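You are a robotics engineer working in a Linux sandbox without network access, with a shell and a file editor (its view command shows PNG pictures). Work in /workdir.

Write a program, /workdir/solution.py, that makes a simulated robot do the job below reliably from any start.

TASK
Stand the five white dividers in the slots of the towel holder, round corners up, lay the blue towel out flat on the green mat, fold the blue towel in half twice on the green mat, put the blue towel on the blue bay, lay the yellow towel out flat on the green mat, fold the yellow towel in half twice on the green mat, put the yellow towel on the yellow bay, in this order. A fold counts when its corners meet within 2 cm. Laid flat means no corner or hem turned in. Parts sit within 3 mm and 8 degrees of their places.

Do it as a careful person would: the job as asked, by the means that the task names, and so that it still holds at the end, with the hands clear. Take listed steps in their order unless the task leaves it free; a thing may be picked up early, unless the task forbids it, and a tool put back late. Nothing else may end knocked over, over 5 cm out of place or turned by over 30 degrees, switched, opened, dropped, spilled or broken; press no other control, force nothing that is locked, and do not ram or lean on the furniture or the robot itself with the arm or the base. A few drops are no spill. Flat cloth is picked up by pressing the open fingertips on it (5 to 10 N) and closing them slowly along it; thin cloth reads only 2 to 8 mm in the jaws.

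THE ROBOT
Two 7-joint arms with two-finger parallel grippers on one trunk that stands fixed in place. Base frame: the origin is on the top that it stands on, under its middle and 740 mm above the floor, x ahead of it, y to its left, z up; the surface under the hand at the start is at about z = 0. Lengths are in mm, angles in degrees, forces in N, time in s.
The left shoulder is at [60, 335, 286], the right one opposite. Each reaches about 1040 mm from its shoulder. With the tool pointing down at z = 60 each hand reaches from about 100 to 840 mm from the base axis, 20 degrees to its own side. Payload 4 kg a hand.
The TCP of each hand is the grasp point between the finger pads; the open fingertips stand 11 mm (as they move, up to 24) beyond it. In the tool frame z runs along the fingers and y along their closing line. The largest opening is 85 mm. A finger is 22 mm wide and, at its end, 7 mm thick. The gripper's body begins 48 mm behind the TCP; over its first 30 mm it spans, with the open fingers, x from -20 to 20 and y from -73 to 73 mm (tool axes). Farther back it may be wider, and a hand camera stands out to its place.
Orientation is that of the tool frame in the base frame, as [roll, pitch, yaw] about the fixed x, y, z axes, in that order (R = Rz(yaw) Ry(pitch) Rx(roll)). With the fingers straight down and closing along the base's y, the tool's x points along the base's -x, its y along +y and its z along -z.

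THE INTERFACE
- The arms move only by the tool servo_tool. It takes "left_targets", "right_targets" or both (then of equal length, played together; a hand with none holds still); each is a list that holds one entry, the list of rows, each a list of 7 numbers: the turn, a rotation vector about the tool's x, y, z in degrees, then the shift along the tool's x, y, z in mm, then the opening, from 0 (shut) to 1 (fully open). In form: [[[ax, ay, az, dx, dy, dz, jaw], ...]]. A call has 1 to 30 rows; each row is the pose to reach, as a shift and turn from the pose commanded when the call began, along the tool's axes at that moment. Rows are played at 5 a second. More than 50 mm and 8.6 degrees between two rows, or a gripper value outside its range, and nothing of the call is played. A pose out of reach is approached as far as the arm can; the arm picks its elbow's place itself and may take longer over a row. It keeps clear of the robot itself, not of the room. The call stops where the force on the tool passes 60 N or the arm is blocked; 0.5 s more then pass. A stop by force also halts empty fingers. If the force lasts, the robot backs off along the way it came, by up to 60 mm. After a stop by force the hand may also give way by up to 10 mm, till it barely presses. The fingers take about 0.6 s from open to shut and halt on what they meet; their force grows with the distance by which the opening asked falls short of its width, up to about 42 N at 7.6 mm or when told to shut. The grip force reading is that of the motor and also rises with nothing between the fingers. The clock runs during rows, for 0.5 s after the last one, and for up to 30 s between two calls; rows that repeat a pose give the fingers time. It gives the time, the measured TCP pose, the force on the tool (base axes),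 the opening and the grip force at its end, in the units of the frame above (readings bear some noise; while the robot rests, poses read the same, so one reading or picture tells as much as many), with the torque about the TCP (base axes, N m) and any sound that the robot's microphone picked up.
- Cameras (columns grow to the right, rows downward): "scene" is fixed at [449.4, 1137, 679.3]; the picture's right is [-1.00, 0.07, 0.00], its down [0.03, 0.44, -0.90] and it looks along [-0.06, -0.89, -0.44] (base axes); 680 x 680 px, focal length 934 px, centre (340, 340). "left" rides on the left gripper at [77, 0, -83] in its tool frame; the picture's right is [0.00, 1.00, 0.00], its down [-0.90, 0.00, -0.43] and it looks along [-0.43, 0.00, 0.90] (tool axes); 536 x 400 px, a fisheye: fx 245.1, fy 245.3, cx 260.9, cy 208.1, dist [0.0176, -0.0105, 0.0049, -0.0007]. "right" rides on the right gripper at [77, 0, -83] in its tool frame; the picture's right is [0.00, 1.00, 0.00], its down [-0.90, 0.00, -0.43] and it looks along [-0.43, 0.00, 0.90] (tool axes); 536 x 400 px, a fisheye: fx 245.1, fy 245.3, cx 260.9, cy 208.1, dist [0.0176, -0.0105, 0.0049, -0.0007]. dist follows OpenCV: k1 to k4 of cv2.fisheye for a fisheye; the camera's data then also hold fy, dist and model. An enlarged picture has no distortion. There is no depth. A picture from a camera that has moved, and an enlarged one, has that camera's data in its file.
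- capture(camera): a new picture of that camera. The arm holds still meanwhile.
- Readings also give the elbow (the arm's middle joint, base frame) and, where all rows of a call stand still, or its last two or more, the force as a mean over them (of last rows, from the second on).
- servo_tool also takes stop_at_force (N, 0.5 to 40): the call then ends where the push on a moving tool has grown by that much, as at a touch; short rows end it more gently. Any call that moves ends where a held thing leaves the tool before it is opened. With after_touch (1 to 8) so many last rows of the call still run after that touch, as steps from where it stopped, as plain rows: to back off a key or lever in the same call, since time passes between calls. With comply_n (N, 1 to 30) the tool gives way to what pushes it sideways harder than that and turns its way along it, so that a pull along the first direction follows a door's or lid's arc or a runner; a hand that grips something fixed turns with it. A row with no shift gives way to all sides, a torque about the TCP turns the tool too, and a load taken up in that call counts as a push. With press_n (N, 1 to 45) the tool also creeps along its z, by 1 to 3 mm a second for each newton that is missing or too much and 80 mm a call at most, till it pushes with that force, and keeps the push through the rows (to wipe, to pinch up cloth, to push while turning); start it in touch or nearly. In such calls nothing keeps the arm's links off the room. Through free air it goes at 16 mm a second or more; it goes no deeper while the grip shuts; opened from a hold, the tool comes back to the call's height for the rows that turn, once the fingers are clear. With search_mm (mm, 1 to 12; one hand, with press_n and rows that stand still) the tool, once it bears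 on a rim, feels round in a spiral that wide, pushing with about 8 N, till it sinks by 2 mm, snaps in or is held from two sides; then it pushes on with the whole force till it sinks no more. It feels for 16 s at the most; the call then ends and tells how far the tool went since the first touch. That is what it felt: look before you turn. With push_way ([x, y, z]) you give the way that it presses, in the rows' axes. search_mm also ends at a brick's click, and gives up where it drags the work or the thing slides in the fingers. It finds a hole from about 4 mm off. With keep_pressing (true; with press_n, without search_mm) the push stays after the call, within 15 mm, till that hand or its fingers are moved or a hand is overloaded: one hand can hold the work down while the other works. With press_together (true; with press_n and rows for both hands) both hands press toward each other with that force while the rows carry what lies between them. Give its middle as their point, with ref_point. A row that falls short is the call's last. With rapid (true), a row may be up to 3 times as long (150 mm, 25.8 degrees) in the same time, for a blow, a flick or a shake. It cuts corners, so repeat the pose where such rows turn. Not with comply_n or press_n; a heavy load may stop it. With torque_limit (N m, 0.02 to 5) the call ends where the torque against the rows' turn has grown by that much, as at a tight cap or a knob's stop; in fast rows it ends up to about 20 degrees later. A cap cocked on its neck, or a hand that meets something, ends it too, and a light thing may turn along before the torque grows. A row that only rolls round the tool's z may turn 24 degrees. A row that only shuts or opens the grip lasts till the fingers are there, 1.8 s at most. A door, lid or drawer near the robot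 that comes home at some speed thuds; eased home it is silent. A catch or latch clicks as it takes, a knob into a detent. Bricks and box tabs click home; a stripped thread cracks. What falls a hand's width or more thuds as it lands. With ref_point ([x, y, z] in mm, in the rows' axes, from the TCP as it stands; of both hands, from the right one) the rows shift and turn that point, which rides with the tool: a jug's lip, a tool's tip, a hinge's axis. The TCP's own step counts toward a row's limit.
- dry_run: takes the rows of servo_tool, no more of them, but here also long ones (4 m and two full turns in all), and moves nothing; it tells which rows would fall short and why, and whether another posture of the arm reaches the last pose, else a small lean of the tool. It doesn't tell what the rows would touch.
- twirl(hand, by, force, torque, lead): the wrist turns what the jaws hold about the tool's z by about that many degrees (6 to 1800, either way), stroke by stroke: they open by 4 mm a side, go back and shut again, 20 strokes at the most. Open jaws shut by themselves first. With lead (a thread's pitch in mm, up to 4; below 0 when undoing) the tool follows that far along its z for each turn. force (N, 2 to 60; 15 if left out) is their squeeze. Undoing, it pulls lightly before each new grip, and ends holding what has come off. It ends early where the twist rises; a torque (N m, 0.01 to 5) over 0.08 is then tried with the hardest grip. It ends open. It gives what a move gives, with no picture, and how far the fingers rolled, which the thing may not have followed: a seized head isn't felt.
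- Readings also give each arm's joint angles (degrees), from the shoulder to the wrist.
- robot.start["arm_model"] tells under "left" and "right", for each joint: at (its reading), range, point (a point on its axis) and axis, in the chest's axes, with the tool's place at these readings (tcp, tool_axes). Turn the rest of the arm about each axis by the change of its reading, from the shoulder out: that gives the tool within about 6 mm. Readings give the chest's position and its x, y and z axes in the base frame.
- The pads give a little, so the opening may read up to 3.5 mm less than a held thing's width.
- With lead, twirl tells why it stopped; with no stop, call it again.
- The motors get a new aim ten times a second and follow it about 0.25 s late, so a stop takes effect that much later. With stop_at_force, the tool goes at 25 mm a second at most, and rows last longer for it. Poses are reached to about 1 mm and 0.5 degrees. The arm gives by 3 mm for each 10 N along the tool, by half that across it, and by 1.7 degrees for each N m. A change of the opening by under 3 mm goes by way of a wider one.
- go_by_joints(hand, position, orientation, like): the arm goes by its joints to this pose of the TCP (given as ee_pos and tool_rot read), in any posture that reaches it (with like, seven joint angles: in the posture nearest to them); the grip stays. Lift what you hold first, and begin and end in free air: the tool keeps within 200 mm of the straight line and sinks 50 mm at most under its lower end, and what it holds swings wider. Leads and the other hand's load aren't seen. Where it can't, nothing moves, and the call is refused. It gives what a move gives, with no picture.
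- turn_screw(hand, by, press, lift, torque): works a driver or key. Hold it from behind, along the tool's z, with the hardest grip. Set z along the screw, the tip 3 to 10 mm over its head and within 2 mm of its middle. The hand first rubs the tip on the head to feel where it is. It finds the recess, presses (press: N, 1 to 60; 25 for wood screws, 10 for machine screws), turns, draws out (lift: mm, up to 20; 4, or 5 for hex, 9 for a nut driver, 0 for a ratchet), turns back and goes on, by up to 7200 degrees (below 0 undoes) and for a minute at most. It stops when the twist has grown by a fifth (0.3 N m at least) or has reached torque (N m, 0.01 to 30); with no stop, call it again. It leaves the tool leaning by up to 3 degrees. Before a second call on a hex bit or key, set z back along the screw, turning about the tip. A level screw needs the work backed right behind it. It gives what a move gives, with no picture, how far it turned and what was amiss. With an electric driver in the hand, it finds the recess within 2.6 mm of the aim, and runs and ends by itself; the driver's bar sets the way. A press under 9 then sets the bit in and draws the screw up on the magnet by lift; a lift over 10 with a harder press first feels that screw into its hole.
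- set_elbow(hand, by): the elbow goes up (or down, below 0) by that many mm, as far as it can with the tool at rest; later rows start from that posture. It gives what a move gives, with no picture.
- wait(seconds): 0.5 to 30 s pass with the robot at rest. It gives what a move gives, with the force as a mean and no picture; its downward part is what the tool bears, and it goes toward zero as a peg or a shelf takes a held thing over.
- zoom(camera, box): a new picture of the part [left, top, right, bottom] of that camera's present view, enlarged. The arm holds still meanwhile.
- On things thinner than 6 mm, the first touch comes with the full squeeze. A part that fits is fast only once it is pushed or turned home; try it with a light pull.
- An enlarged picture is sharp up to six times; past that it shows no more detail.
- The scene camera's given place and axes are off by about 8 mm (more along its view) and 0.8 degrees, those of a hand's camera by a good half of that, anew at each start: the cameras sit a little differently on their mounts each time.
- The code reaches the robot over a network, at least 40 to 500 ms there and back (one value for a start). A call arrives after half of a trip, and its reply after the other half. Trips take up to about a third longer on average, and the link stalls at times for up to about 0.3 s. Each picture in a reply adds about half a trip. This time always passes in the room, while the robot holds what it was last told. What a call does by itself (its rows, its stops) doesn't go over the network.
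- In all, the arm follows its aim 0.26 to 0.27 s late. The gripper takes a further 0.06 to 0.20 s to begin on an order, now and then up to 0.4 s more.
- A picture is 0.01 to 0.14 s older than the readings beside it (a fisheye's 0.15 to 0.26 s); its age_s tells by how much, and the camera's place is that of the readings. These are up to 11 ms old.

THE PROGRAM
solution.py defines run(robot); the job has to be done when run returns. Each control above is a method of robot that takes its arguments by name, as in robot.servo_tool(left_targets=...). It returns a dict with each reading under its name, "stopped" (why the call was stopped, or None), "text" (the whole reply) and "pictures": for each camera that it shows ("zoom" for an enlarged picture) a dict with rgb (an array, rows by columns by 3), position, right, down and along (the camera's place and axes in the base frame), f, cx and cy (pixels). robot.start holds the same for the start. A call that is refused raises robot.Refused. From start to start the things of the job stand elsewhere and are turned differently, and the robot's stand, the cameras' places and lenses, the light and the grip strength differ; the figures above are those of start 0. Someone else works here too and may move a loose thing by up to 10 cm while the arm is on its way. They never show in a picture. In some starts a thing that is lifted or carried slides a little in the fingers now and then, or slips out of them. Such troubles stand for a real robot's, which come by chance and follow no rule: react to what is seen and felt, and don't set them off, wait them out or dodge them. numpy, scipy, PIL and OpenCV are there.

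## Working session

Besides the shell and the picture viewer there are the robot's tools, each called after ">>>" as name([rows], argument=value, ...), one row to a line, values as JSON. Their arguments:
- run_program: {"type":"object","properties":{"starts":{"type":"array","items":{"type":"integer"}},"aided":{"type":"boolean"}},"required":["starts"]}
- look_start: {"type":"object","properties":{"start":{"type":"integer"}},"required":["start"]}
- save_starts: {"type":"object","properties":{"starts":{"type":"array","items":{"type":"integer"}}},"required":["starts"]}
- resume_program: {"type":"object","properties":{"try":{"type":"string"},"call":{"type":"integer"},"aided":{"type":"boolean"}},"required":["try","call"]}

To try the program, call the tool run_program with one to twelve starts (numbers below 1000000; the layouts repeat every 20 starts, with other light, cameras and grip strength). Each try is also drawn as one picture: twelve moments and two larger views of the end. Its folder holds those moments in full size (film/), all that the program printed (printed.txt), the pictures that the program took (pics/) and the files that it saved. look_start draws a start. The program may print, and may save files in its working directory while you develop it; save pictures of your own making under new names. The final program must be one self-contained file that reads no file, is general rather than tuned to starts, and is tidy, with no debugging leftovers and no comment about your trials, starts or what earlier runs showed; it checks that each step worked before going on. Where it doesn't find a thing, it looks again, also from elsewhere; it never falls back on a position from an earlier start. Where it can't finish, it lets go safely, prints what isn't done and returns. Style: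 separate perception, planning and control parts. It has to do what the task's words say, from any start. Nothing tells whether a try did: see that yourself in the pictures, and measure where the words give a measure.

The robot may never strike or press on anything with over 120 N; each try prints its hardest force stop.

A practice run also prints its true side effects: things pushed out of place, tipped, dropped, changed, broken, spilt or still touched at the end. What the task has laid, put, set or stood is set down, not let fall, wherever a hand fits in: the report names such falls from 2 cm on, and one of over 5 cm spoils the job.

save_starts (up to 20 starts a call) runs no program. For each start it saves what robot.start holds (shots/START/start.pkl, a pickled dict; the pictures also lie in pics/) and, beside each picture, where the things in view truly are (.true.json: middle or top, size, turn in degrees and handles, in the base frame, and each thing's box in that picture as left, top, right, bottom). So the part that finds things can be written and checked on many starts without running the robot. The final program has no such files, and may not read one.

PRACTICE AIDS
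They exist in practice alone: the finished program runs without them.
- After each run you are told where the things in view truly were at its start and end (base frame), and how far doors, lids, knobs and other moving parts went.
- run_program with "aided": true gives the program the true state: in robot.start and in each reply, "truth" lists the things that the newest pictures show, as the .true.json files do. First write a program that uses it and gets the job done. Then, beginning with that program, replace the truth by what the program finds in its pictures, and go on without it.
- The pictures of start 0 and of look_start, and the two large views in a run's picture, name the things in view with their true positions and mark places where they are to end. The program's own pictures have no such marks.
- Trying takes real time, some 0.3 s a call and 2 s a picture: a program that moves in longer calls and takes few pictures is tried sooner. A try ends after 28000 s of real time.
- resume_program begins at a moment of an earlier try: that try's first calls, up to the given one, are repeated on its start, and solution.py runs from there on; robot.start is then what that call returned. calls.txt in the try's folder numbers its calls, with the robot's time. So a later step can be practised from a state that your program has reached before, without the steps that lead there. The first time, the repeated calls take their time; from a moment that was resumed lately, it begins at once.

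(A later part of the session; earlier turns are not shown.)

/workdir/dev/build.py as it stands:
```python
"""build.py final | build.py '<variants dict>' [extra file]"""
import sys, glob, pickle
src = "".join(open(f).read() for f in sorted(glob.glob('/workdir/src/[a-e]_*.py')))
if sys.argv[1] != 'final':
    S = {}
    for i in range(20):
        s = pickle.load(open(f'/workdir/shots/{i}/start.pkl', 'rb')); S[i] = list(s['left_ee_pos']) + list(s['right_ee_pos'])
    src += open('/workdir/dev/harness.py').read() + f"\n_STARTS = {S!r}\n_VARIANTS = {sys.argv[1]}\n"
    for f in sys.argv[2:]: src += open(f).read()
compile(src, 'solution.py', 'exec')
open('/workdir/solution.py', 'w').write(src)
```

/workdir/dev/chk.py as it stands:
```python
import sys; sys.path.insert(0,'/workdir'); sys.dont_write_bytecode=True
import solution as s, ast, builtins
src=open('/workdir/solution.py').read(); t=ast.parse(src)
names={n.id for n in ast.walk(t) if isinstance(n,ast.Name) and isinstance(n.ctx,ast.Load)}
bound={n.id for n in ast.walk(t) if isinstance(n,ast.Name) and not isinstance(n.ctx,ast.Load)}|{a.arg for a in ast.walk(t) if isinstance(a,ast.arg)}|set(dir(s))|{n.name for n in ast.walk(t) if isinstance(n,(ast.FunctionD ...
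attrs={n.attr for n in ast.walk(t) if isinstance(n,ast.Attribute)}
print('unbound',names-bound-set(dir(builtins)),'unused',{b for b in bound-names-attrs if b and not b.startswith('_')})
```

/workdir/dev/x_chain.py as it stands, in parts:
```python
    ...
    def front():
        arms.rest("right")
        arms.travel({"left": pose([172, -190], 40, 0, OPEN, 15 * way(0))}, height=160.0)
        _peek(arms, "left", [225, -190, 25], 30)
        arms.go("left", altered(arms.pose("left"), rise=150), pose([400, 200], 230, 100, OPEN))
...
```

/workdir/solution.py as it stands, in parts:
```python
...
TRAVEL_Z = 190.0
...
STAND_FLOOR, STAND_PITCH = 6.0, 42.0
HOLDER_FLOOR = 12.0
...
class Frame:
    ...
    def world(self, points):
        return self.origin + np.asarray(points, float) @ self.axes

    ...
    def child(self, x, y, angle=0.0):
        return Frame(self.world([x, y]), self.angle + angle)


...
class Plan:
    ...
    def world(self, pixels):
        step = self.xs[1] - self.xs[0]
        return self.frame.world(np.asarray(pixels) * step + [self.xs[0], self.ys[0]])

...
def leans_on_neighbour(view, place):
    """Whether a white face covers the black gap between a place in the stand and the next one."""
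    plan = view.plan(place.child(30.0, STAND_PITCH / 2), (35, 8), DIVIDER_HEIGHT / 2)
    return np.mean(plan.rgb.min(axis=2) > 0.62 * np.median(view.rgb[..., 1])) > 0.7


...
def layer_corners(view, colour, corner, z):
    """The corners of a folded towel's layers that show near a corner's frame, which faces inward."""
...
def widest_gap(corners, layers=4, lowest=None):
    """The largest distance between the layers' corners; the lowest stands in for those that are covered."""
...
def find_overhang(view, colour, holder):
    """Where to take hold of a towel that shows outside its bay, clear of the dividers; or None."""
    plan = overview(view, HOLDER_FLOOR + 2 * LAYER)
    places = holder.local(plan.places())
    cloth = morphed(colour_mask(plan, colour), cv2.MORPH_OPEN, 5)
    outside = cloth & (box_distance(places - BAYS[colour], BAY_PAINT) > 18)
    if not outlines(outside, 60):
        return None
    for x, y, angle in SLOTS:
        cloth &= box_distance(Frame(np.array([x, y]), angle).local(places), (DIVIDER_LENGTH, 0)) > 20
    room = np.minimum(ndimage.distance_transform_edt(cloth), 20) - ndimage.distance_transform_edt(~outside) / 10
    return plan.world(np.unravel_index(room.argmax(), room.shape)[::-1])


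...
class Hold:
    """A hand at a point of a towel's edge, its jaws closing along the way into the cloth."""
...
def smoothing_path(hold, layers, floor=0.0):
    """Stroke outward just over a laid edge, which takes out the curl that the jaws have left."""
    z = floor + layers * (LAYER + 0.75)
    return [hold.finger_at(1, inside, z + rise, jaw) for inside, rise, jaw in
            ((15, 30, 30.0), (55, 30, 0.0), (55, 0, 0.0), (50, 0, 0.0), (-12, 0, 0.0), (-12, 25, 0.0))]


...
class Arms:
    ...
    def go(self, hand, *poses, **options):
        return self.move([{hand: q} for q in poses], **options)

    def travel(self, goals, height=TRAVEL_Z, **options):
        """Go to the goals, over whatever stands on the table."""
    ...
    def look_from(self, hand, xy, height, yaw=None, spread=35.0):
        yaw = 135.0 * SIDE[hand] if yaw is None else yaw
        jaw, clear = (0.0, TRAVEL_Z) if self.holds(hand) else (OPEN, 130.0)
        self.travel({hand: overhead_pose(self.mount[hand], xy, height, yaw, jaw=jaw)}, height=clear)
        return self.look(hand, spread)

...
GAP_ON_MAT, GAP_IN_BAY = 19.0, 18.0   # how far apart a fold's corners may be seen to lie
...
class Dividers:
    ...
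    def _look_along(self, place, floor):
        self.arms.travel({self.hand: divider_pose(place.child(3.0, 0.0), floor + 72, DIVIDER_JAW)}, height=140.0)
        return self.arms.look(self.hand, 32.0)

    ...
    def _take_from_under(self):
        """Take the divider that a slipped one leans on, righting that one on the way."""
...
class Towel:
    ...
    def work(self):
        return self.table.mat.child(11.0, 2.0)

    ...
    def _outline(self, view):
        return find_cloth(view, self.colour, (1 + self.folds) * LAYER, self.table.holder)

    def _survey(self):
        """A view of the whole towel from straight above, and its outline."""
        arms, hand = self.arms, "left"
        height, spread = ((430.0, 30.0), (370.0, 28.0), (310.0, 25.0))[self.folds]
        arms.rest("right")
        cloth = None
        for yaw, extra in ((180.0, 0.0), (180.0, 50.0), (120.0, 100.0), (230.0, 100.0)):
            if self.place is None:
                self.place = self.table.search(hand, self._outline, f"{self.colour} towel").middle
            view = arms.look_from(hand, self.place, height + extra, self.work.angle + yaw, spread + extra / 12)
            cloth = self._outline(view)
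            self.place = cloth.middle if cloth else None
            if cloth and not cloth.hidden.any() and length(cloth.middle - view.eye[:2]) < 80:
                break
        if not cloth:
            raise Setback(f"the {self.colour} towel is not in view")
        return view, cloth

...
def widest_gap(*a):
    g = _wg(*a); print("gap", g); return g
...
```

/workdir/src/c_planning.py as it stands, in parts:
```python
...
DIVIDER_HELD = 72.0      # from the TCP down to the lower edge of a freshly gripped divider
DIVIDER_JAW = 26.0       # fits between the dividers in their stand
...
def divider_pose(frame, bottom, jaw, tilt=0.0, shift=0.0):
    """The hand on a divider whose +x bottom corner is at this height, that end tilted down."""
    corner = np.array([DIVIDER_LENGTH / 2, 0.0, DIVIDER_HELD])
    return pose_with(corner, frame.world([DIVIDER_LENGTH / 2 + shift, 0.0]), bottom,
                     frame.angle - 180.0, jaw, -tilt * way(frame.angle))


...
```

```bash
cd /workdir; cat src/d_control.py; sed -n '1,332p' src/e_job.py
```

```text
# ---------------------------------------------------------------------------------------------
# Control
# ---------------------------------------------------------------------------------------------

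class Arms:
    """The two arms with their grippers and cameras."""

    def __init__(self, robot):
        self.robot = robot
        self.reading = robot.start
        self.jaw = {hand: min(OPEN, self.opening(hand)) for hand in HANDS}
        self.lens = {hand: robot.start["pictures"][hand] for hand in HANDS}
        self.mount = {}
        for hand, lens in self.lens.items():
            q = self.pose(hand)
            camera = np.column_stack([lens["right"], lens["down"], lens["along"]])
            self.mount[hand] = Mount(tool_axes(q).T @ (lens["position"] - q[XYZ]),
                                     tool_axes(q).T @ camera)

    def pose(self, hand):
        tcp = np.array(self.reading[f"{hand}_ee_pos"], float)
        axes = Rotation.from_euler("xyz", self.reading[f"{hand}_tool_rot"], degrees=True)
        wrist = self.reading[f"{hand}_joint angles"][6]
        yaw_near = heading(tcp - SHOULDER[hand]) + SIDE[hand] * (180.0 - wrist)
        return pose_from_axes(tcp, axes.as_matrix(), yaw_near, self.jaw[hand])

    def opening(self, hand):
        return self.reading[f"{hand}_opening"]

    def holds(self, hand):
        return self.jaw[hand] == 0 and self.opening(hand) > 0.9

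    def move(self, waypoints, step=45.0, insist=True, **options):
        """Go through the waypoints; True if a stop asked for with stop_at_force ended the move."""
        origin = {hand: self.pose(hand) for hand in HANDS if any(hand in w for w in waypoints)}
        rows = rows_through(origin, waypoints, step) if origin else []
        rows = rows_through(origin, [{h: within_reach(h, q) for h, q in row.items()}
                                     for row in rows], 49.0)
        for first in range(0, len(rows), 30):
            batch = rows[first:first + 30]
            targets = {f"{hand}_targets": [[self._row(origin[hand], row[hand]) for row in batch]]
                       for hand in origin}
            try:
                self.reading = self.robot.servo_tool(**targets, **options)
            except self.robot.Refused as refusal:
                raise Setback(str(refusal)) from refusal
            origin = batch[-1]
            self.jaw.update({hand: q[JAW] for hand, q in origin.items()})
            stopped = self.reading["stopped"]
            if stopped and "stop_at_force" in options and "force" in stopped:
                return True
            if stopped:
                raise Setback(stopped)
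        slack = 30.0 if "press_n" in options else 15.0
        for hand, goal in origin.items():
            if length(self.pose(hand)[XYZ] - goal[XYZ]) > slack:
                if not insist:
                    raise Setback(f"the {hand} hand fell short of its goal")
                self.go(hand, goal, step=8.0, insist=False, stop_at_force=10.0)
        return False

    def go(self, hand, *poses, **options):
        return self.move([{hand: q} for q in poses], **options)

    def travel(self, goals, height=TRAVEL_Z, **options):
        """Go to the goals, over whatever stands on the table."""
        paths = {}
        for hand, goal in goals.items():
            here = self.pose(hand)
            if self._twisted(hand) and here[Z] > TRAVEL_Z and not self.holds(hand):
                self._untwist(hand, here)
            paths[hand] = [altered(here, rise=max(0.0, height - here[Z])),
                           altered(goal, rise=max(0.0, height - goal[Z])), goal]
        self.move(together(paths), **options)

    def squeeze(self, hand, jaw=0.0):
        """Order an opening at once, without easing toward it."""
        self.jaw[hand] = jaw
        self.go(hand, *[self.pose(hand)] * 2)

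    def settle(self, hand, goal):
        """Take out what a long move has left of its error."""
        for _ in range(2):
            if np.abs(self.pose(hand)[XYZ] - goal[XYZ]).max() > 0.7:
                self.go(hand, goal, goal)

    def rest(self, *hands):
        away = [h for h in hands if length(self.pose(h)[XYZ] - rest_pose(h)[XYZ]) > 20]
        with suppress(Setback):
            self.travel({hand: rest_pose(hand) for hand in away})
            away = []
        for hand in hands:
            if hand in away or self._twisted(hand):
                self._untwist(hand, rest_pose(hand))

    def look(self, hand, spread=35.0):
        """A view of what lies straight below the hand's camera, about `spread` degrees each way."""
        self.reading = self.robot.wait(seconds=0.5)
        q, lens, mount = self.pose(hand), self.lens[hand], self.mount[hand]
        below = -(tool_axes(q) @ mount.axes)[2]
        off_axis = np.arctan2(length(below[:2]), below[2])
        middle = [lens["cx"], lens["cy"]] + lens["f"] * off_axis * unit(below[:2])
        size = np.array(lens["rgb"].shape[1::-1])
        half = min(lens["f"] * np.radians(spread), size.min() / 2)
        middle = np.clip(middle, half, size - half)
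        box = [int(round(edge)) for edge in (*(middle - half), *(middle + half))]
        return View(self.robot.zoom(camera=hand, box=box)["pictures"]["zoom"], q, mount)

    def look_from(self, hand, xy, height, yaw=None, spread=35.0):
        yaw = 135.0 * SIDE[hand] if yaw is None else yaw
        jaw, clear = (0.0, TRAVEL_Z) if self.holds(hand) else (OPEN, 130.0)
        self.travel({hand: overhead_pose(self.mount[hand], xy, height, yaw, jaw=jaw)}, height=clear)
        return self.look(hand, spread)

    def _twisted(self, hand):
        return abs(self.reading[f"{hand}_joint angles"][2]) > 30

    def _untwist(self, hand, goal):
        """Go to a pose by the joints, ending with the elbow straight over the arm."""
        joints = self.reading[f"{hand}_joint angles"]
        azimuth = heading(goal[XYZ] - SHOULDER[hand])
        wrist = 180.0 - SIDE[hand] * (goal[YAW] - azimuth)
        like = [-SIDE[hand] * azimuth, 20.0, 0.0, np.clip(joints[3], 60.0, 120.0), 0.0, 70.0, wrist]
        orientation = Rotation.from_matrix(tool_axes(goal)).as_euler("xyz", degrees=True)
        with suppress(self.robot.Refused):
            self.reading = self.robot.go_by_joints(
                hand=hand, position=goal[XYZ].tolist(), orientation=orientation.tolist(),
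                like=[float(angle) for angle in like])

    @staticmethod
    def _row(origin, q):
        back = tool_axes(origin).T
        turn = Rotation.from_matrix(back @ tool_axes(q)).as_rotvec(degrees=True)
        shift = back @ (q[XYZ] - origin[XYZ])
        return [float(v) for v in (*turn, *shift, np.clip(q[JAW] / OPEN, 0.0, 1.0))]


# ---------------------------------------------------------------------------------------------
# The job
# ---------------------------------------------------------------------------------------------

DIVIDER_TRIES, TOWEL_STEPS = 14, 80
GAP_ON_MAT, GAP_IN_BAY = 19.0, 18.0   # how far apart a fold's corners may be seen to lie


def lookouts(hand):
    """Places to look down from, on this hand's side of the table first."""
    return [np.array([x, y * SIDE[hand]]) for x, y in ((440.0, 300.0), (380.0, 0.0),
                                                      (600.0, 380.0), (330.0, 420.0), (600.0, 0.0))]


class Table:
    """Where the mat and the holder are; finding the mat also calibrates the hand cameras."""

    def __init__(self, arms):
        self.arms = arms
        self.holder = None
        arms.travel({h: overhead_pose(arms.mount[h], lookouts(h)[0], 480.0, 90.0 * SIDE[h], 0.0)
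                     for h in HANDS})
        self.mat, self.mat_size = find_mat([arms.look(h, 40.0) for h in HANDS]) or self._search_mat()
        for hand, other in (HANDS, HANDS[::-1]):
            try:
                self._calibrate(hand, other)
            except Setback as setback:
                print(f"mat: {setback}")
                self.mat, self.mat_size = self._search_mat()
                self._calibrate(hand, other)
        self.find_holder()

    def _search_mat(self):
        self.arms.rest("right")
        found = self.search("left", lambda view: find_mat([view]), "green mat")
        self.arms.rest("left")
        return found

    def _calibrate(self, hand, other):
        arms, views = self.arms, []
        for q in calibration_poses(hand, arms.mount[hand], self.mat):
            arms.move([{hand: q, other: rest_pose(other)}])
            views.append(arms.look(hand, 38.0))
        arms.rest(hand)
        rough = find_mat(views) or (self.mat, self.mat_size)
        arms.mount[hand], self.mat, self.mat_size = calibrate(views, arms.mount[hand], *rough)

    def find_holder(self):
        self.holder = self.search("right", find_holder, "towel holder")

    def holder_stayed(self, view):
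        """Refresh the holder's place from a view; False if it is not about where it was."""
        before = self.holder
        self.holder = fit_holder(view, before) or before
        return self.holder is not before and length(self.holder.origin - before.origin) < 8

    def search(self, hand, finder, name):
        for place in lookouts(hand):
            found = finder(self.arms.look_from(hand, place, 450.0, 180.0 * SIDE[hand]))
            if found:
                return found
        raise Setback(f"the {name} is not in view")


class Dividers:
    """Moves the dividers from their stand into the holder's slots with the right hand."""
    hand = "right"

    def __init__(self, arms, table):
        self.arms, self.table = arms, table
        self.places, self.filled = [], []
        self.source = self.lost = None
        self.offset = self.rise = 0.0

    def fill(self, slot):
        """Stand a divider in a slot; one that has slipped may have landed there by itself."""
        for attempt in range(DIVIDER_TRIES):
            try:
                divider = self._in_slot(slot) if attempt else None
                proud = self._press_on(divider) if divider else None
                if proud is None:
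                    self._take_next()
                elif proud < 2.5 and abs(self.table.holder.child(*slot).local(divider.origin)[1]) < 3.5:
                    self.filled.append(slot)
                    self.lost = None
                    return
                else:
                    self._take(divider, HOLDER_FLOOR)
                self._insert(slot)
            except Setback as setback:
                print(f"divider: {setback}")
                self._let_go()
        raise Setback("a divider could not be stood in its slot")

    def _take_next(self):
        """Take up the divider that has left the hand, else the next of the stand, else one that lies."""
        if self.lost:
            upright = self._sight(self.lost, STAND_FLOOR)
            seated = [self.table.holder.child(*slot) for slot in self.filled]
            if upright and all(length(upright.origin - other.origin) > 10 for other in seated):
                return self._take(upright, STAND_FLOOR)
            if len(self.places) > 1 and leans_on_neighbour(self._look_along(self.source, STAND_FLOOR), self.source):
                return self._take_from_under()
            lying = self._sight_lying(self.hand, self.lost.origin)
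            if lying and off_board(lying.origin, self.table.holder) < DIVIDER_HEIGHT:
                return self._take_lying(lying)
        upright = self._next_in_stand()
        if upright:
            return self._take(upright, STAND_FLOOR)
        for place in lookouts(self.hand):
            lying = self._sight_lying(self.hand, place)
            if lying:
                return self._take_lying(lying)
        raise Setback("no more dividers are in view")

    def _look_along(self, place, floor):
        self.arms.travel({self.hand: divider_pose(place.child(3.0, 0.0), floor + 72, DIVIDER_JAW)}, height=140.0)
        return self.arms.look(self.hand, 32.0)

    def _sight(self, guess, floor):
        """Look at a place from above and return the frame of the divider that stands there."""
        for _ in range(3):
            found = find_top_edge(self._look_along(guess, floor), guess, floor + DIVIDER_HEIGHT)
            if not found:
                return None
            along, across = np.abs(guess.local(found.origin))
            if along < 6 and across < 2.5 and abs(found.angle - guess.angle) < 2:
                break
            guess = found
        return found

    def _next_in_stand(self):
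        for _ in range(2):
            if not self.places:
                stand = self.table.search(self.hand, find_stand, "divider stand")
                self.places = [stand.child(0.0, STAND_PITCH * i) for i in range(-2, 3)]
            while self.places:
                found = self._sight(self.places[0], STAND_FLOOR)
                if found:
                    self.places = [found.child(0.0, STAND_PITCH * i) for i in range(len(self.places))]
                    self.source = found
                    return found
                self.places.pop(0)
        return None

    def _in_slot(self, slot):
        """The frame of the divider that stands in or on a slot, or None."""
        for _ in range(3):
            view = self._look_along(self.table.holder.child(*slot), HOLDER_FLOOR)
            if self.table.holder_stayed(view):
                return find_top_edge(view, self.table.holder.child(*slot), HOLDER_FLOOR + DIVIDER_HEIGHT)
            self.table.find_holder()
        raise Setback("the holder does not stay in its place")

    def _press_on(self, divider):
        """Press lightly on a divider in the holder: how far it stands proud, or None if nothing is there."""
        arms = self.arms
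        top = pose(divider.origin, HOLDER_FLOOR + DIVIDER_HEIGHT + tip_reach(0.0), divider.angle - 180, 0.0)
        arms.go(self.hand, altered(top, rise=18), step=15.0)
        touched = arms.go(self.hand, altered(top, rise=-5), step=3.0, stop_at_force=3.0)
        proud = arms.pose(self.hand)[Z] - top[Z]
        arms.go(self.hand, altered(top, rise=30, jaw=DIVIDER_JAW))
        return proud if touched else None

    def _grip(self, above, grip):
        arms, hand = self.arms, self.hand
        arms.go(hand, above, step=20.0)
        if arms.go(hand, grip, step=5.0, stop_at_force=4.0):
            raise Setback("the fingers met something on their way down")
        arms.settle(hand, grip)
        arms.go(hand, *[altered(grip, jaw=0.0)] * 3)
        if not 2.0 < arms.opening(hand) < 9.0:
            arms.squeeze(hand, DIVIDER_JAW)
            self.lost = None
            raise Setback("no divider between the fingers")

    def _take(self, divider, floor):
        """Grip and lift a standing divider, noting how far off its middle it is held."""
        grip = divider_pose(divider, floor, DIVIDER_JAW)
        self._grip(altered(grip, rise=45), grip)
        held = self.arms.pose(self.hand)
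        self.offset, self.rise = divider.local(held[XY])[0], 0.0
        self.arms.go(self.hand, altered(held, rise=TRAVEL_Z - held[Z]), step=20.0)

    def _insert(self, slot):
        arms, hand, table = self.arms, self.hand, self.table
        for _ in range(4):
            arms.travel({hand: divider_pose(table.holder.child(*slot), TRAVEL_Z - DIVIDER_HELD, 0.0)}, step=35.0)
            if not table.holder_stayed(arms.look(hand, 36.0)):
                table.find_holder()
            elif self._lower(table.holder.child(*slot).child(self.offset, 0.0), HOLDER_FLOOR + self.rise):
                self._open(hand)
                return
        raise Setback("it does not go into its slot")

    def _lower(self, aim, floor):
        """Lower the held divider into a slot; False if it does not go in."""
        arms, hand = self.arms, self.hand
        above = divider_pose(aim, floor + 30, 0.0)
        if arms.go(hand, above, step=5.0, stop_at_force=6.0):
            return False
        arms.settle(hand, above)
        arms.go(hand, divider_pose(aim, floor - 5, 0.0), step=3.0, stop_at_force=5.0)
        return arms.pose(hand)[Z] - DIVIDER_HELD < floor + 4 or self._feel_in(aim, floor)

    def _feel_in(self, aim, floor):
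        """Dip one corner into the slot, slide it to the slot's end, then lower the other corner."""
        arms, hand, tilt = self.arms, self.hand, 6.0
        clear = arms.pose(hand)[Z] - DIVIDER_HELD + 18
        arms.go(hand, divider_pose(aim, clear, 0.0), divider_pose(aim, clear, 0.0, tilt, -5.0), step=8.0)
        arms.go(hand, divider_pose(aim, floor - 8, 0.0, tilt, -5.0), step=3.0, stop_at_force=4.0)
        low = arms.pose(hand)[Z] - divider_pose(aim, 0.0, 0.0, tilt)[Z] + 2.5
        arms.go(hand, divider_pose(aim, low, 0.0, tilt, -5.0))
        touched = arms.go(hand, divider_pose(aim, low, 0.0, tilt, 7.0), step=0.6, stop_at_force=1.5)
        shift = (arms.pose(hand)[XY] - divider_pose(aim, 0.0, 0.0, tilt)[XY]) @ way(aim.angle) - 0.3
        if touched:
            level = ((low, tilt), (low, 0.0), (low - 10, 0.0))
            arms.go(hand, *[divider_pose(aim, z, 0.0, angle, shift) for z, angle in level], step=2.0, stop_at_force=7.0)
        return touched

    def _open(self, hand):
        """Open a hand where it is and note that place for finding the divider again."""
        here = self.arms.pose(hand)
        self.lost = Frame(here[XY], here[YAW] - 180 * SIDE[hand])
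        self.arms.squeeze(hand, np.clip(self.arms.opening(hand) + 20, DIVIDER_JAW, OPEN))

    def _let_go(self):
        """Set down what a hand still holds: an upright divider in the stand, a flat one on the mat."""
        arms = self.arms
        for hand in HANDS:
            with suppress(Setback):
                if arms.holds(hand) and not all(map(arms.holds, HANDS)):
                    if arms.opening(hand) > DIVIDER_JAW:
                        self._lay_on_mat(hand, 180.0 * SIDE[hand])
                    else:
                        arms.travel({hand: divider_pose(self.source, TRAVEL_Z - DIVIDER_HELD, 0.0)}, step=35.0)
                        self._lower(self.source, STAND_FLOOR + self.rise)
            with suppress(Setback):
                if arms.jaw[hand] == 0:
                    self._open(hand)
        arms.rest("left")

    def _take_from_under(self):
        """Take the divider that a slipped one leans on, righting that one on the way."""
        arms, hand = self.arms, self.hand
        top = self._sight(self.source.child(0.0, STAND_PITCH + 10), STAND_FLOOR)
        if not top:
            raise Setback("the divider that it leans on is not in view")
        above, grip, *away = righting_path(top, self.source)
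        self._grip(above, grip)
        self.source, self.offset, self.rise = self.source.child(0.0, STAND_PITCH), 0.0, SHALLOW
        arms.go(hand, *away, step=5.0)

    def _sight_lying(self, hand, place):
        """Look round a place for a divider that lies flat, then at it from close by."""
        for height in (430.0, 270.0):
            found = find_lying(self.arms.look_from(hand, place, height, 180.0 * SIDE[hand]))
            if not found:
                return None
            place = found.origin
        return found

    def _grip_across(self, hand, plate, places):
        """Grip a lying divider by its long edges and lift it; returns the hand's yaw against it."""
        arms = self.arms
        yaw = yaw_for(hand, plate.origin, plate.angle, 180.0 * SIDE[hand])
        arms.travel({hand: plate_pose(plate, yaw, places[0], 90, OPEN)})
        for along in places:
            near = plate_pose(plate, yaw, along, 15, OPEN)
            if arms.go(hand, near, step=5.0, stop_at_force=4.0):
                continue
            arms.settle(hand, near)
            arms.go(hand, plate_pose(plate, yaw, along, -10, OPEN), step=2.0, stop_at_force=2.5)
            gap = 15.5 - length(arms.pose(hand)[XYZ] - near[XYZ])
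            if gap < 0:
                break
            arms.go(hand, near)
        else:
            self._drag_clear(hand, plate, yaw)
            raise Setback("there is no room for the fingers beside it")
        snug = plate_pose(plate, yaw, along, gap, DIVIDER_HEIGHT - 9)
        arms.go(hand, altered(snug, jaw=OPEN), snug, snug)
        if arms.opening(hand) < DIVIDER_HEIGHT - 6:
            raise Setback("the fingers missed its edges")
        arms.squeeze(hand)
        arms.go(hand, altered(snug, rise=TRAVEL_Z - 50 - snug[Z], jaw=0.0), step=15.0)
        return yaw - plate.angle

    def _drag_clear(self, hand, plate, yaw):
        """Draw a lying divider sideways under the fingertips, away from the nearest slot."""
        arms = self.arms
        slots = np.array([self.source.origin, *(self.table.holder.child(*slot).origin for slot in SLOTS)])
        side = max((-1, 1), key=lambda s: length(slots - plate.world([0.0, 45.0 * s])).min())
        low = pose(plate.origin, plate.z + tip_reach(0.0) - 6, yaw, 0.0)
        arms.go(hand, altered(low, rise=30, jaw=OPEN), altered(low, rise=30), step=15.0)
        arms.go(hand, low, step=3.0, stop_at_force=3.0)
        here = arms.pose(hand)
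        there = altered(here, 22.0 * side * plate.axes[1])
        arms.go(hand, here, here, there, step=2.0, press_n=5.0)
        arms.go(hand, altered(there, rise=40, jaw=DIVIDER_JAW))

    def _lay_on_mat(self, hand, yaw):
        arms = self.arms
        low = pose(self.table.mat.origin, tip_reach(DIVIDER_HEIGHT), yaw, 0.0)
        arms.travel({hand: altered(low, rise=30)}, height=TRAVEL_Z - 50, step=25.0)
        arms.go(hand, low, step=2.0, stop_at_force=5.0)
        self._open(hand)

    def _take_lying(self, plate):
        """Lay a divider on the mat, where the left hand takes it and holds its top edge out to the right."""
        arms, mat = self.arms, self.table.mat
        yaw = self._grip_across("right", plate, (0.0, -30.0, 30.0, -OFF_MIDDLE, OFF_MIDDLE)) + mat.angle + 180
        self._lay_on_mat("right", yaw_for("right", mat.origin, yaw, -180.0, 360.0))
        arms.rest("right")
        found = self._sight_lying("left", mat.origin)
        if not found or abs(nearest_angle(found.angle - mat.angle, 180.0) - 180) > 45:
            raise Setback("it does not lie on the mat as it was laid")
        self._grip_across("left", Plate(found.origin, found.angle, DIVIDER_THICKNESS / 2), (-OFF_MIDDLE,))
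        place = mat.child(50.0, -30.0)
        arms.travel({"left": handover_pose("left", place, 0.0),
                     "right": handover_pose("right", place, DIVIDER_JAW, 70.0)}, step=25.0)
        arms.settle("left", handover_pose("left", place, 0.0))
        if arms.go("right", handover_pose("right", place, DIVIDER_JAW), step=5.0, stop_at_force=4.0):
            raise Setback("the right hand's fingers met its edge")
        arms.squeeze("right")
        if not arms.holds("right"):
            raise Setback("the right hand missed it")
        self._open("left")
        arms.go("left", handover_pose("left", place, OPEN, 90.0), step=15.0)
        arms.rest("left")
        self.offset = self.rise = 0.0
```

```bash
cd /workdir; python3 - <<'E'
import sys; sys.path.insert(0,'dev'); from ed import *
sub(J,'GAP_ON_MAT, GAP_IN_BAY = 19.0, 18.0','GAP_ON_MAT, GAP_IN_BAY = 19.5, 20.0')
sub(B,'''    room = np.minimum(ndimage.distance_transform_edt(cloth), 20) - ndimage.distance_transform_edt(~outside) / 10
''','''    room = np.minimum(ndimage.distance_transform_edt(cloth), 20)
    room -= ndimage.distance_transform_edt(~outside) / 10
''')
sub(J,'''            if len(self.places) > 1 and leans_on_neighbour(self._look_along(self.source, STAND_FLOOR), self.source):
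                return self._take_from_under()
''','''            if len(self.places) > 1:
                if leans_on_neighbour(self._look_along(self.source, STAND_FLOOR), self.source):
                    return self._take_from_under()
''')
sub(J,'''        self.arms.travel({self.hand: divider_pose(place.child(3.0, 0.0), floor + 72, DIVIDER_JAW)}, height=140.0)
''','''        above = divider_pose(place.child(3.0, 0.0), floor + 72, DIVIDER_JAW)
        self.arms.travel({self.hand: above}, height=140.0)
''')
sub(J,'''    def _insert(self, slot):
''','''    def _carry_over(self, hand, place):
        self.arms.travel({hand: divider_pose(place, TRAVEL_Z - DIVIDER_HELD, 0.0)}, step=35.0)

    def _insert(self, slot):
''')
sub(J,'''arms.travel({hand: divider_pose(table.holder.child(*slot), TRAVEL_Z - DIVIDER_HELD, 0.0)}, step=35.0)''','self._carry_over(hand, table.holder.child(*slot))')
sub(J,'''arms.travel({hand: divider_pose(self.source, TRAVEL_Z - DIVIDER_HELD, 0.0)}, step=35.0)''','self._carry_over(hand, self.source)')
sub(J,'''            level = ((low, tilt), (low, 0.0), (low - 10, 0.0))
            arms.go(hand, *[divider_pose(aim, z, 0.0, angle, shift) for z, angle in level], step=2.0, stop_at_force=7.0)
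''','''            levelling = [divider_pose(aim, z, 0.0, angle, shift)
                         for z, angle in ((low, tilt), (low, 0.0), (low - 10, 0.0))]
            arms.go(hand, *levelling, step=2.0, stop_at_force=7.0)
''')
E
python3 dev/build.py final; python3 dev/chk.py; awk 'length>110{print FILENAME": "FNR": "$0}' solution.py; wc solution.py; sed -n '/^def calibration_poses/,/^def pinch_path/p' src/c_planning.py | sed -n '9,200p'
```

```text
unbound set() unused set()
solution.py: 744:     steps = ((across, 25, tilt, DIVIDER_JAW), (across, 0, tilt, DIVIDER_JAW), (across + 30 * tilt, 30, tilt, 0),
solution.py: 1447:         return max(widest_gap(layer_corners(view, self.colour, c, z), 2 * self.folds, c.origin) for c in lowest)
solution.py: 1461:             view = arms.look_from(hand, self.place, height + extra, self.work.angle + yaw, spread + extra / 12)
solution.py: 1560:         kite = self._outline(arms.look_from("right", self.work.world([-30, -70]), 320.0, self.work.angle - 160))
solution.py: 1689:         path = smoothing_path(Hold(front.world([0.0, -52.0]), front.angle, goals["right"].yaw), 4, HOLDER_FLOOR)
 1740  9558 83838 solution.py

def divider_pose(frame, bottom, jaw, tilt=0.0, shift=0.0):
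    """The hand on a divider whose +x bottom corner is at this height, that end tilted down."""
    corner = np.array([DIVIDER_LENGTH / 2, 0.0, DIVIDER_HELD])
    return pose_with(corner, frame.world([DIVIDER_LENGTH / 2 + shift, 0.0]), bottom,
                     frame.angle - 180.0, jaw, -tilt * way(frame.angle))


def righting_path(top, slot):
    """Take a divider by its very edge and use it to push upright the one that leans on it from a slot."""
    edge = np.array([0.0, 0.0, DIVIDER_HELD + SHALLOW - DIVIDER_HEIGHT])
    along, across = slot.local(top.origin)
    tilt = np.arcsin(np.clip((across - STAND_PITCH) / DIVIDER_HEIGHT, 0.0, 0.2))
    steps = ((across, 25, tilt, DIVIDER_JAW), (across, 0, tilt, DIVIDER_JAW), (across + 30 * tilt, 30, tilt, 0),
             (STAND_PITCH, 30, 0, 0), (DIVIDER_THICKNESS + 1, 30, 0, 0), (20, 30, 0, 0), (20, 95, 0, 0))
    return [pose_with(edge, slot.world([along, y]), STAND_FLOOR + DIVIDER_HEIGHT + rise, top.angle - 180.0,
                      jaw, np.degrees(lean) * way(top.angle - 90.0)) for y, rise, lean, jaw in steps]


def plate_pose(plate, yaw, along, gap, jaw):
    """The hand square over a lying divider, its fingertips short of it by a gap."""
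    middle = (along * np.cos(np.radians(yaw - plate.angle)), 0.0, tip_reach(max(jaw, DIVIDER_HEIGHT)) + gap)
    return pose_with(middle, plate.origin, plate.z, yaw, jaw, plate.lean)


def handover_pose(hand, place, jaw, back=0.0):
    """The left hand holds a divider across its width, slanted; the right one is at its top edge."""
    middle = {"left": (-OFF_MIDDLE, 0.0, tip_reach(DIVIDER_HEIGHT) - DIVIDER_THICKNESS / 2 + 1),
              "right": (0.0, 0.0, DIVIDER_HELD - DIVIDER_HEIGHT / 2)}[hand]
    return pose_with(np.add(middle, (0.0, 0.0, back)), place.origin, 170.0, place.angle + 180.0 * SIDE[hand],
                     jaw, 45.0 * way(place.angle - 90.0 * SIDE[hand]))


@dataclass
class Hold:
    """A hand at a point of a towel's edge, its jaws closing along the way into the cloth."""
    edge: np.ndarray
    inward: float
    yaw: float
    pitch: float = 0.0

    def finger_at(self, finger, depth, z, jaw, lean=0.0):
        """The inner (+1) or outer (-1) fingertip this far inside the edge, leaning inward."""
        side = finger * np.sign(way(self.yaw + 90) @ way(self.inward))
        tip = np.array([0.0, side * jaw / 2, tip_reach(jaw)])
        z += FINGER_WIDTH / 2 * np.sin(np.radians(self.pitch))
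        return pose_with(tip, self.edge + depth * way(self.inward), z, self.yaw, jaw,
                         lean * way(self.inward) + self.pitch * way(self.yaw))


def side_by_side(edge, slack=0.0):
    """Holds for both hands on one short edge: they lean apart and have their cameras outside."""
    return {hand: Hold(edge.world([0.0, STACK_HOLDS[hand] - side * slack / 2]), edge.angle,
                       nearest_angle(edge.angle - 90 * side, 140 * side), APART[hand])
            for hand, side in SIDE.items()}


def pinch_path(hold, pinch):
```

```bash
cd /workdir; python3 - <<'E'
import sys; sys.path.insert(0,'dev'); from ed import *
sub(C,'''(across, 0, tilt, DIVIDER_JAW), (across + 30 * tilt, 30, tilt, 0),
             (STAND_PITCH, 30, 0, 0), (DIVIDER''','''(across, 0, tilt, DIVIDER_JAW),
             (across + 30 * tilt, 30, tilt, 0), (STAND_PITCH, 30, 0, 0),
             (DIVIDER''')
sub(J,'''        return max(widest_gap(layer_corners(view, self.colour, c, z), 2 * self.folds, c.origin) for c in lowest)
''','''        return max(widest_gap(layer_corners(view, self.colour, corner, z), 2 * self.folds, corner.origin)
                   for corner in lowest)
''')
sub(J,'''        arms, hand = self.arms, "left"
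        height, spread''','''        arms, hand, ahead = self.arms, "left", self.work.angle
        height, spread''')
sub(J,'height + extra, self.work.angle + yaw,','height + extra, ahead + yaw,')
sub(J,'''        kite = self._outline(arms.look_from("right", self.work.world([-30, -70]), 320.0, self.work.angle - 160))
''','''        view = arms.look_from("right", self.work.world([-30, -70]), 320.0, self.work.angle - 160)
        kite = self._outline(view)
''')
sub(J,'''        path = smoothing_path(Hold(front.world([0.0, -52.0]), front.angle, goals["right"].yaw), 4, HOLDER_FLOOR)
''','''        at_corners = Hold(front.world([0.0, -52.0]), front.angle, goals["right"].yaw)
        path = smoothing_path(at_corners, 4, HOLDER_FLOOR)
''')
E
python3 dev/build.py final; python3 dev/chk.py; awk 'length>110' solution.py; python3 -c "import solution"; cp solution.py dev/final_v1.py; ls runs/098_start85; cat dev/ev.sh; tail -30 runs/098_start85/printed.txt | cut -c1-200 | tail -5; head -5 runs/098_start85/calls.txt | cut -c1-250
```

```text
unbound set() unused set()
calls.pk
calls.txt
film
film.png
log.txt
mounts.pk
pics
printed.txt
solution.py
#!/bin/sh
cd /workdir; for d in $(ls -dv runs/$1_*); do echo "${d##*_}: $(grep -E "divider:|towel:|Stopping|CRASH|DROPPED|Error" $d/log.txt | sed 's/^# //; s/stopped in row.*left the tool.*/SLIP/; s/ divider://; s/lue towel//; s/ellow towel//' | grep -v "what was held" | cut -c1-60 | uniq -f1 -c | sed 's/^ *1 //; s/^ *\([0-9]*\) \([0-9]\)/\1x \2/' | tr '\n' ';')"; done
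1 2.3 s go_by_joints
2 5.3 s go_by_joints
3 9.2 s servo_tool
4 10.7 s wait
5 11.3 s zoom
```

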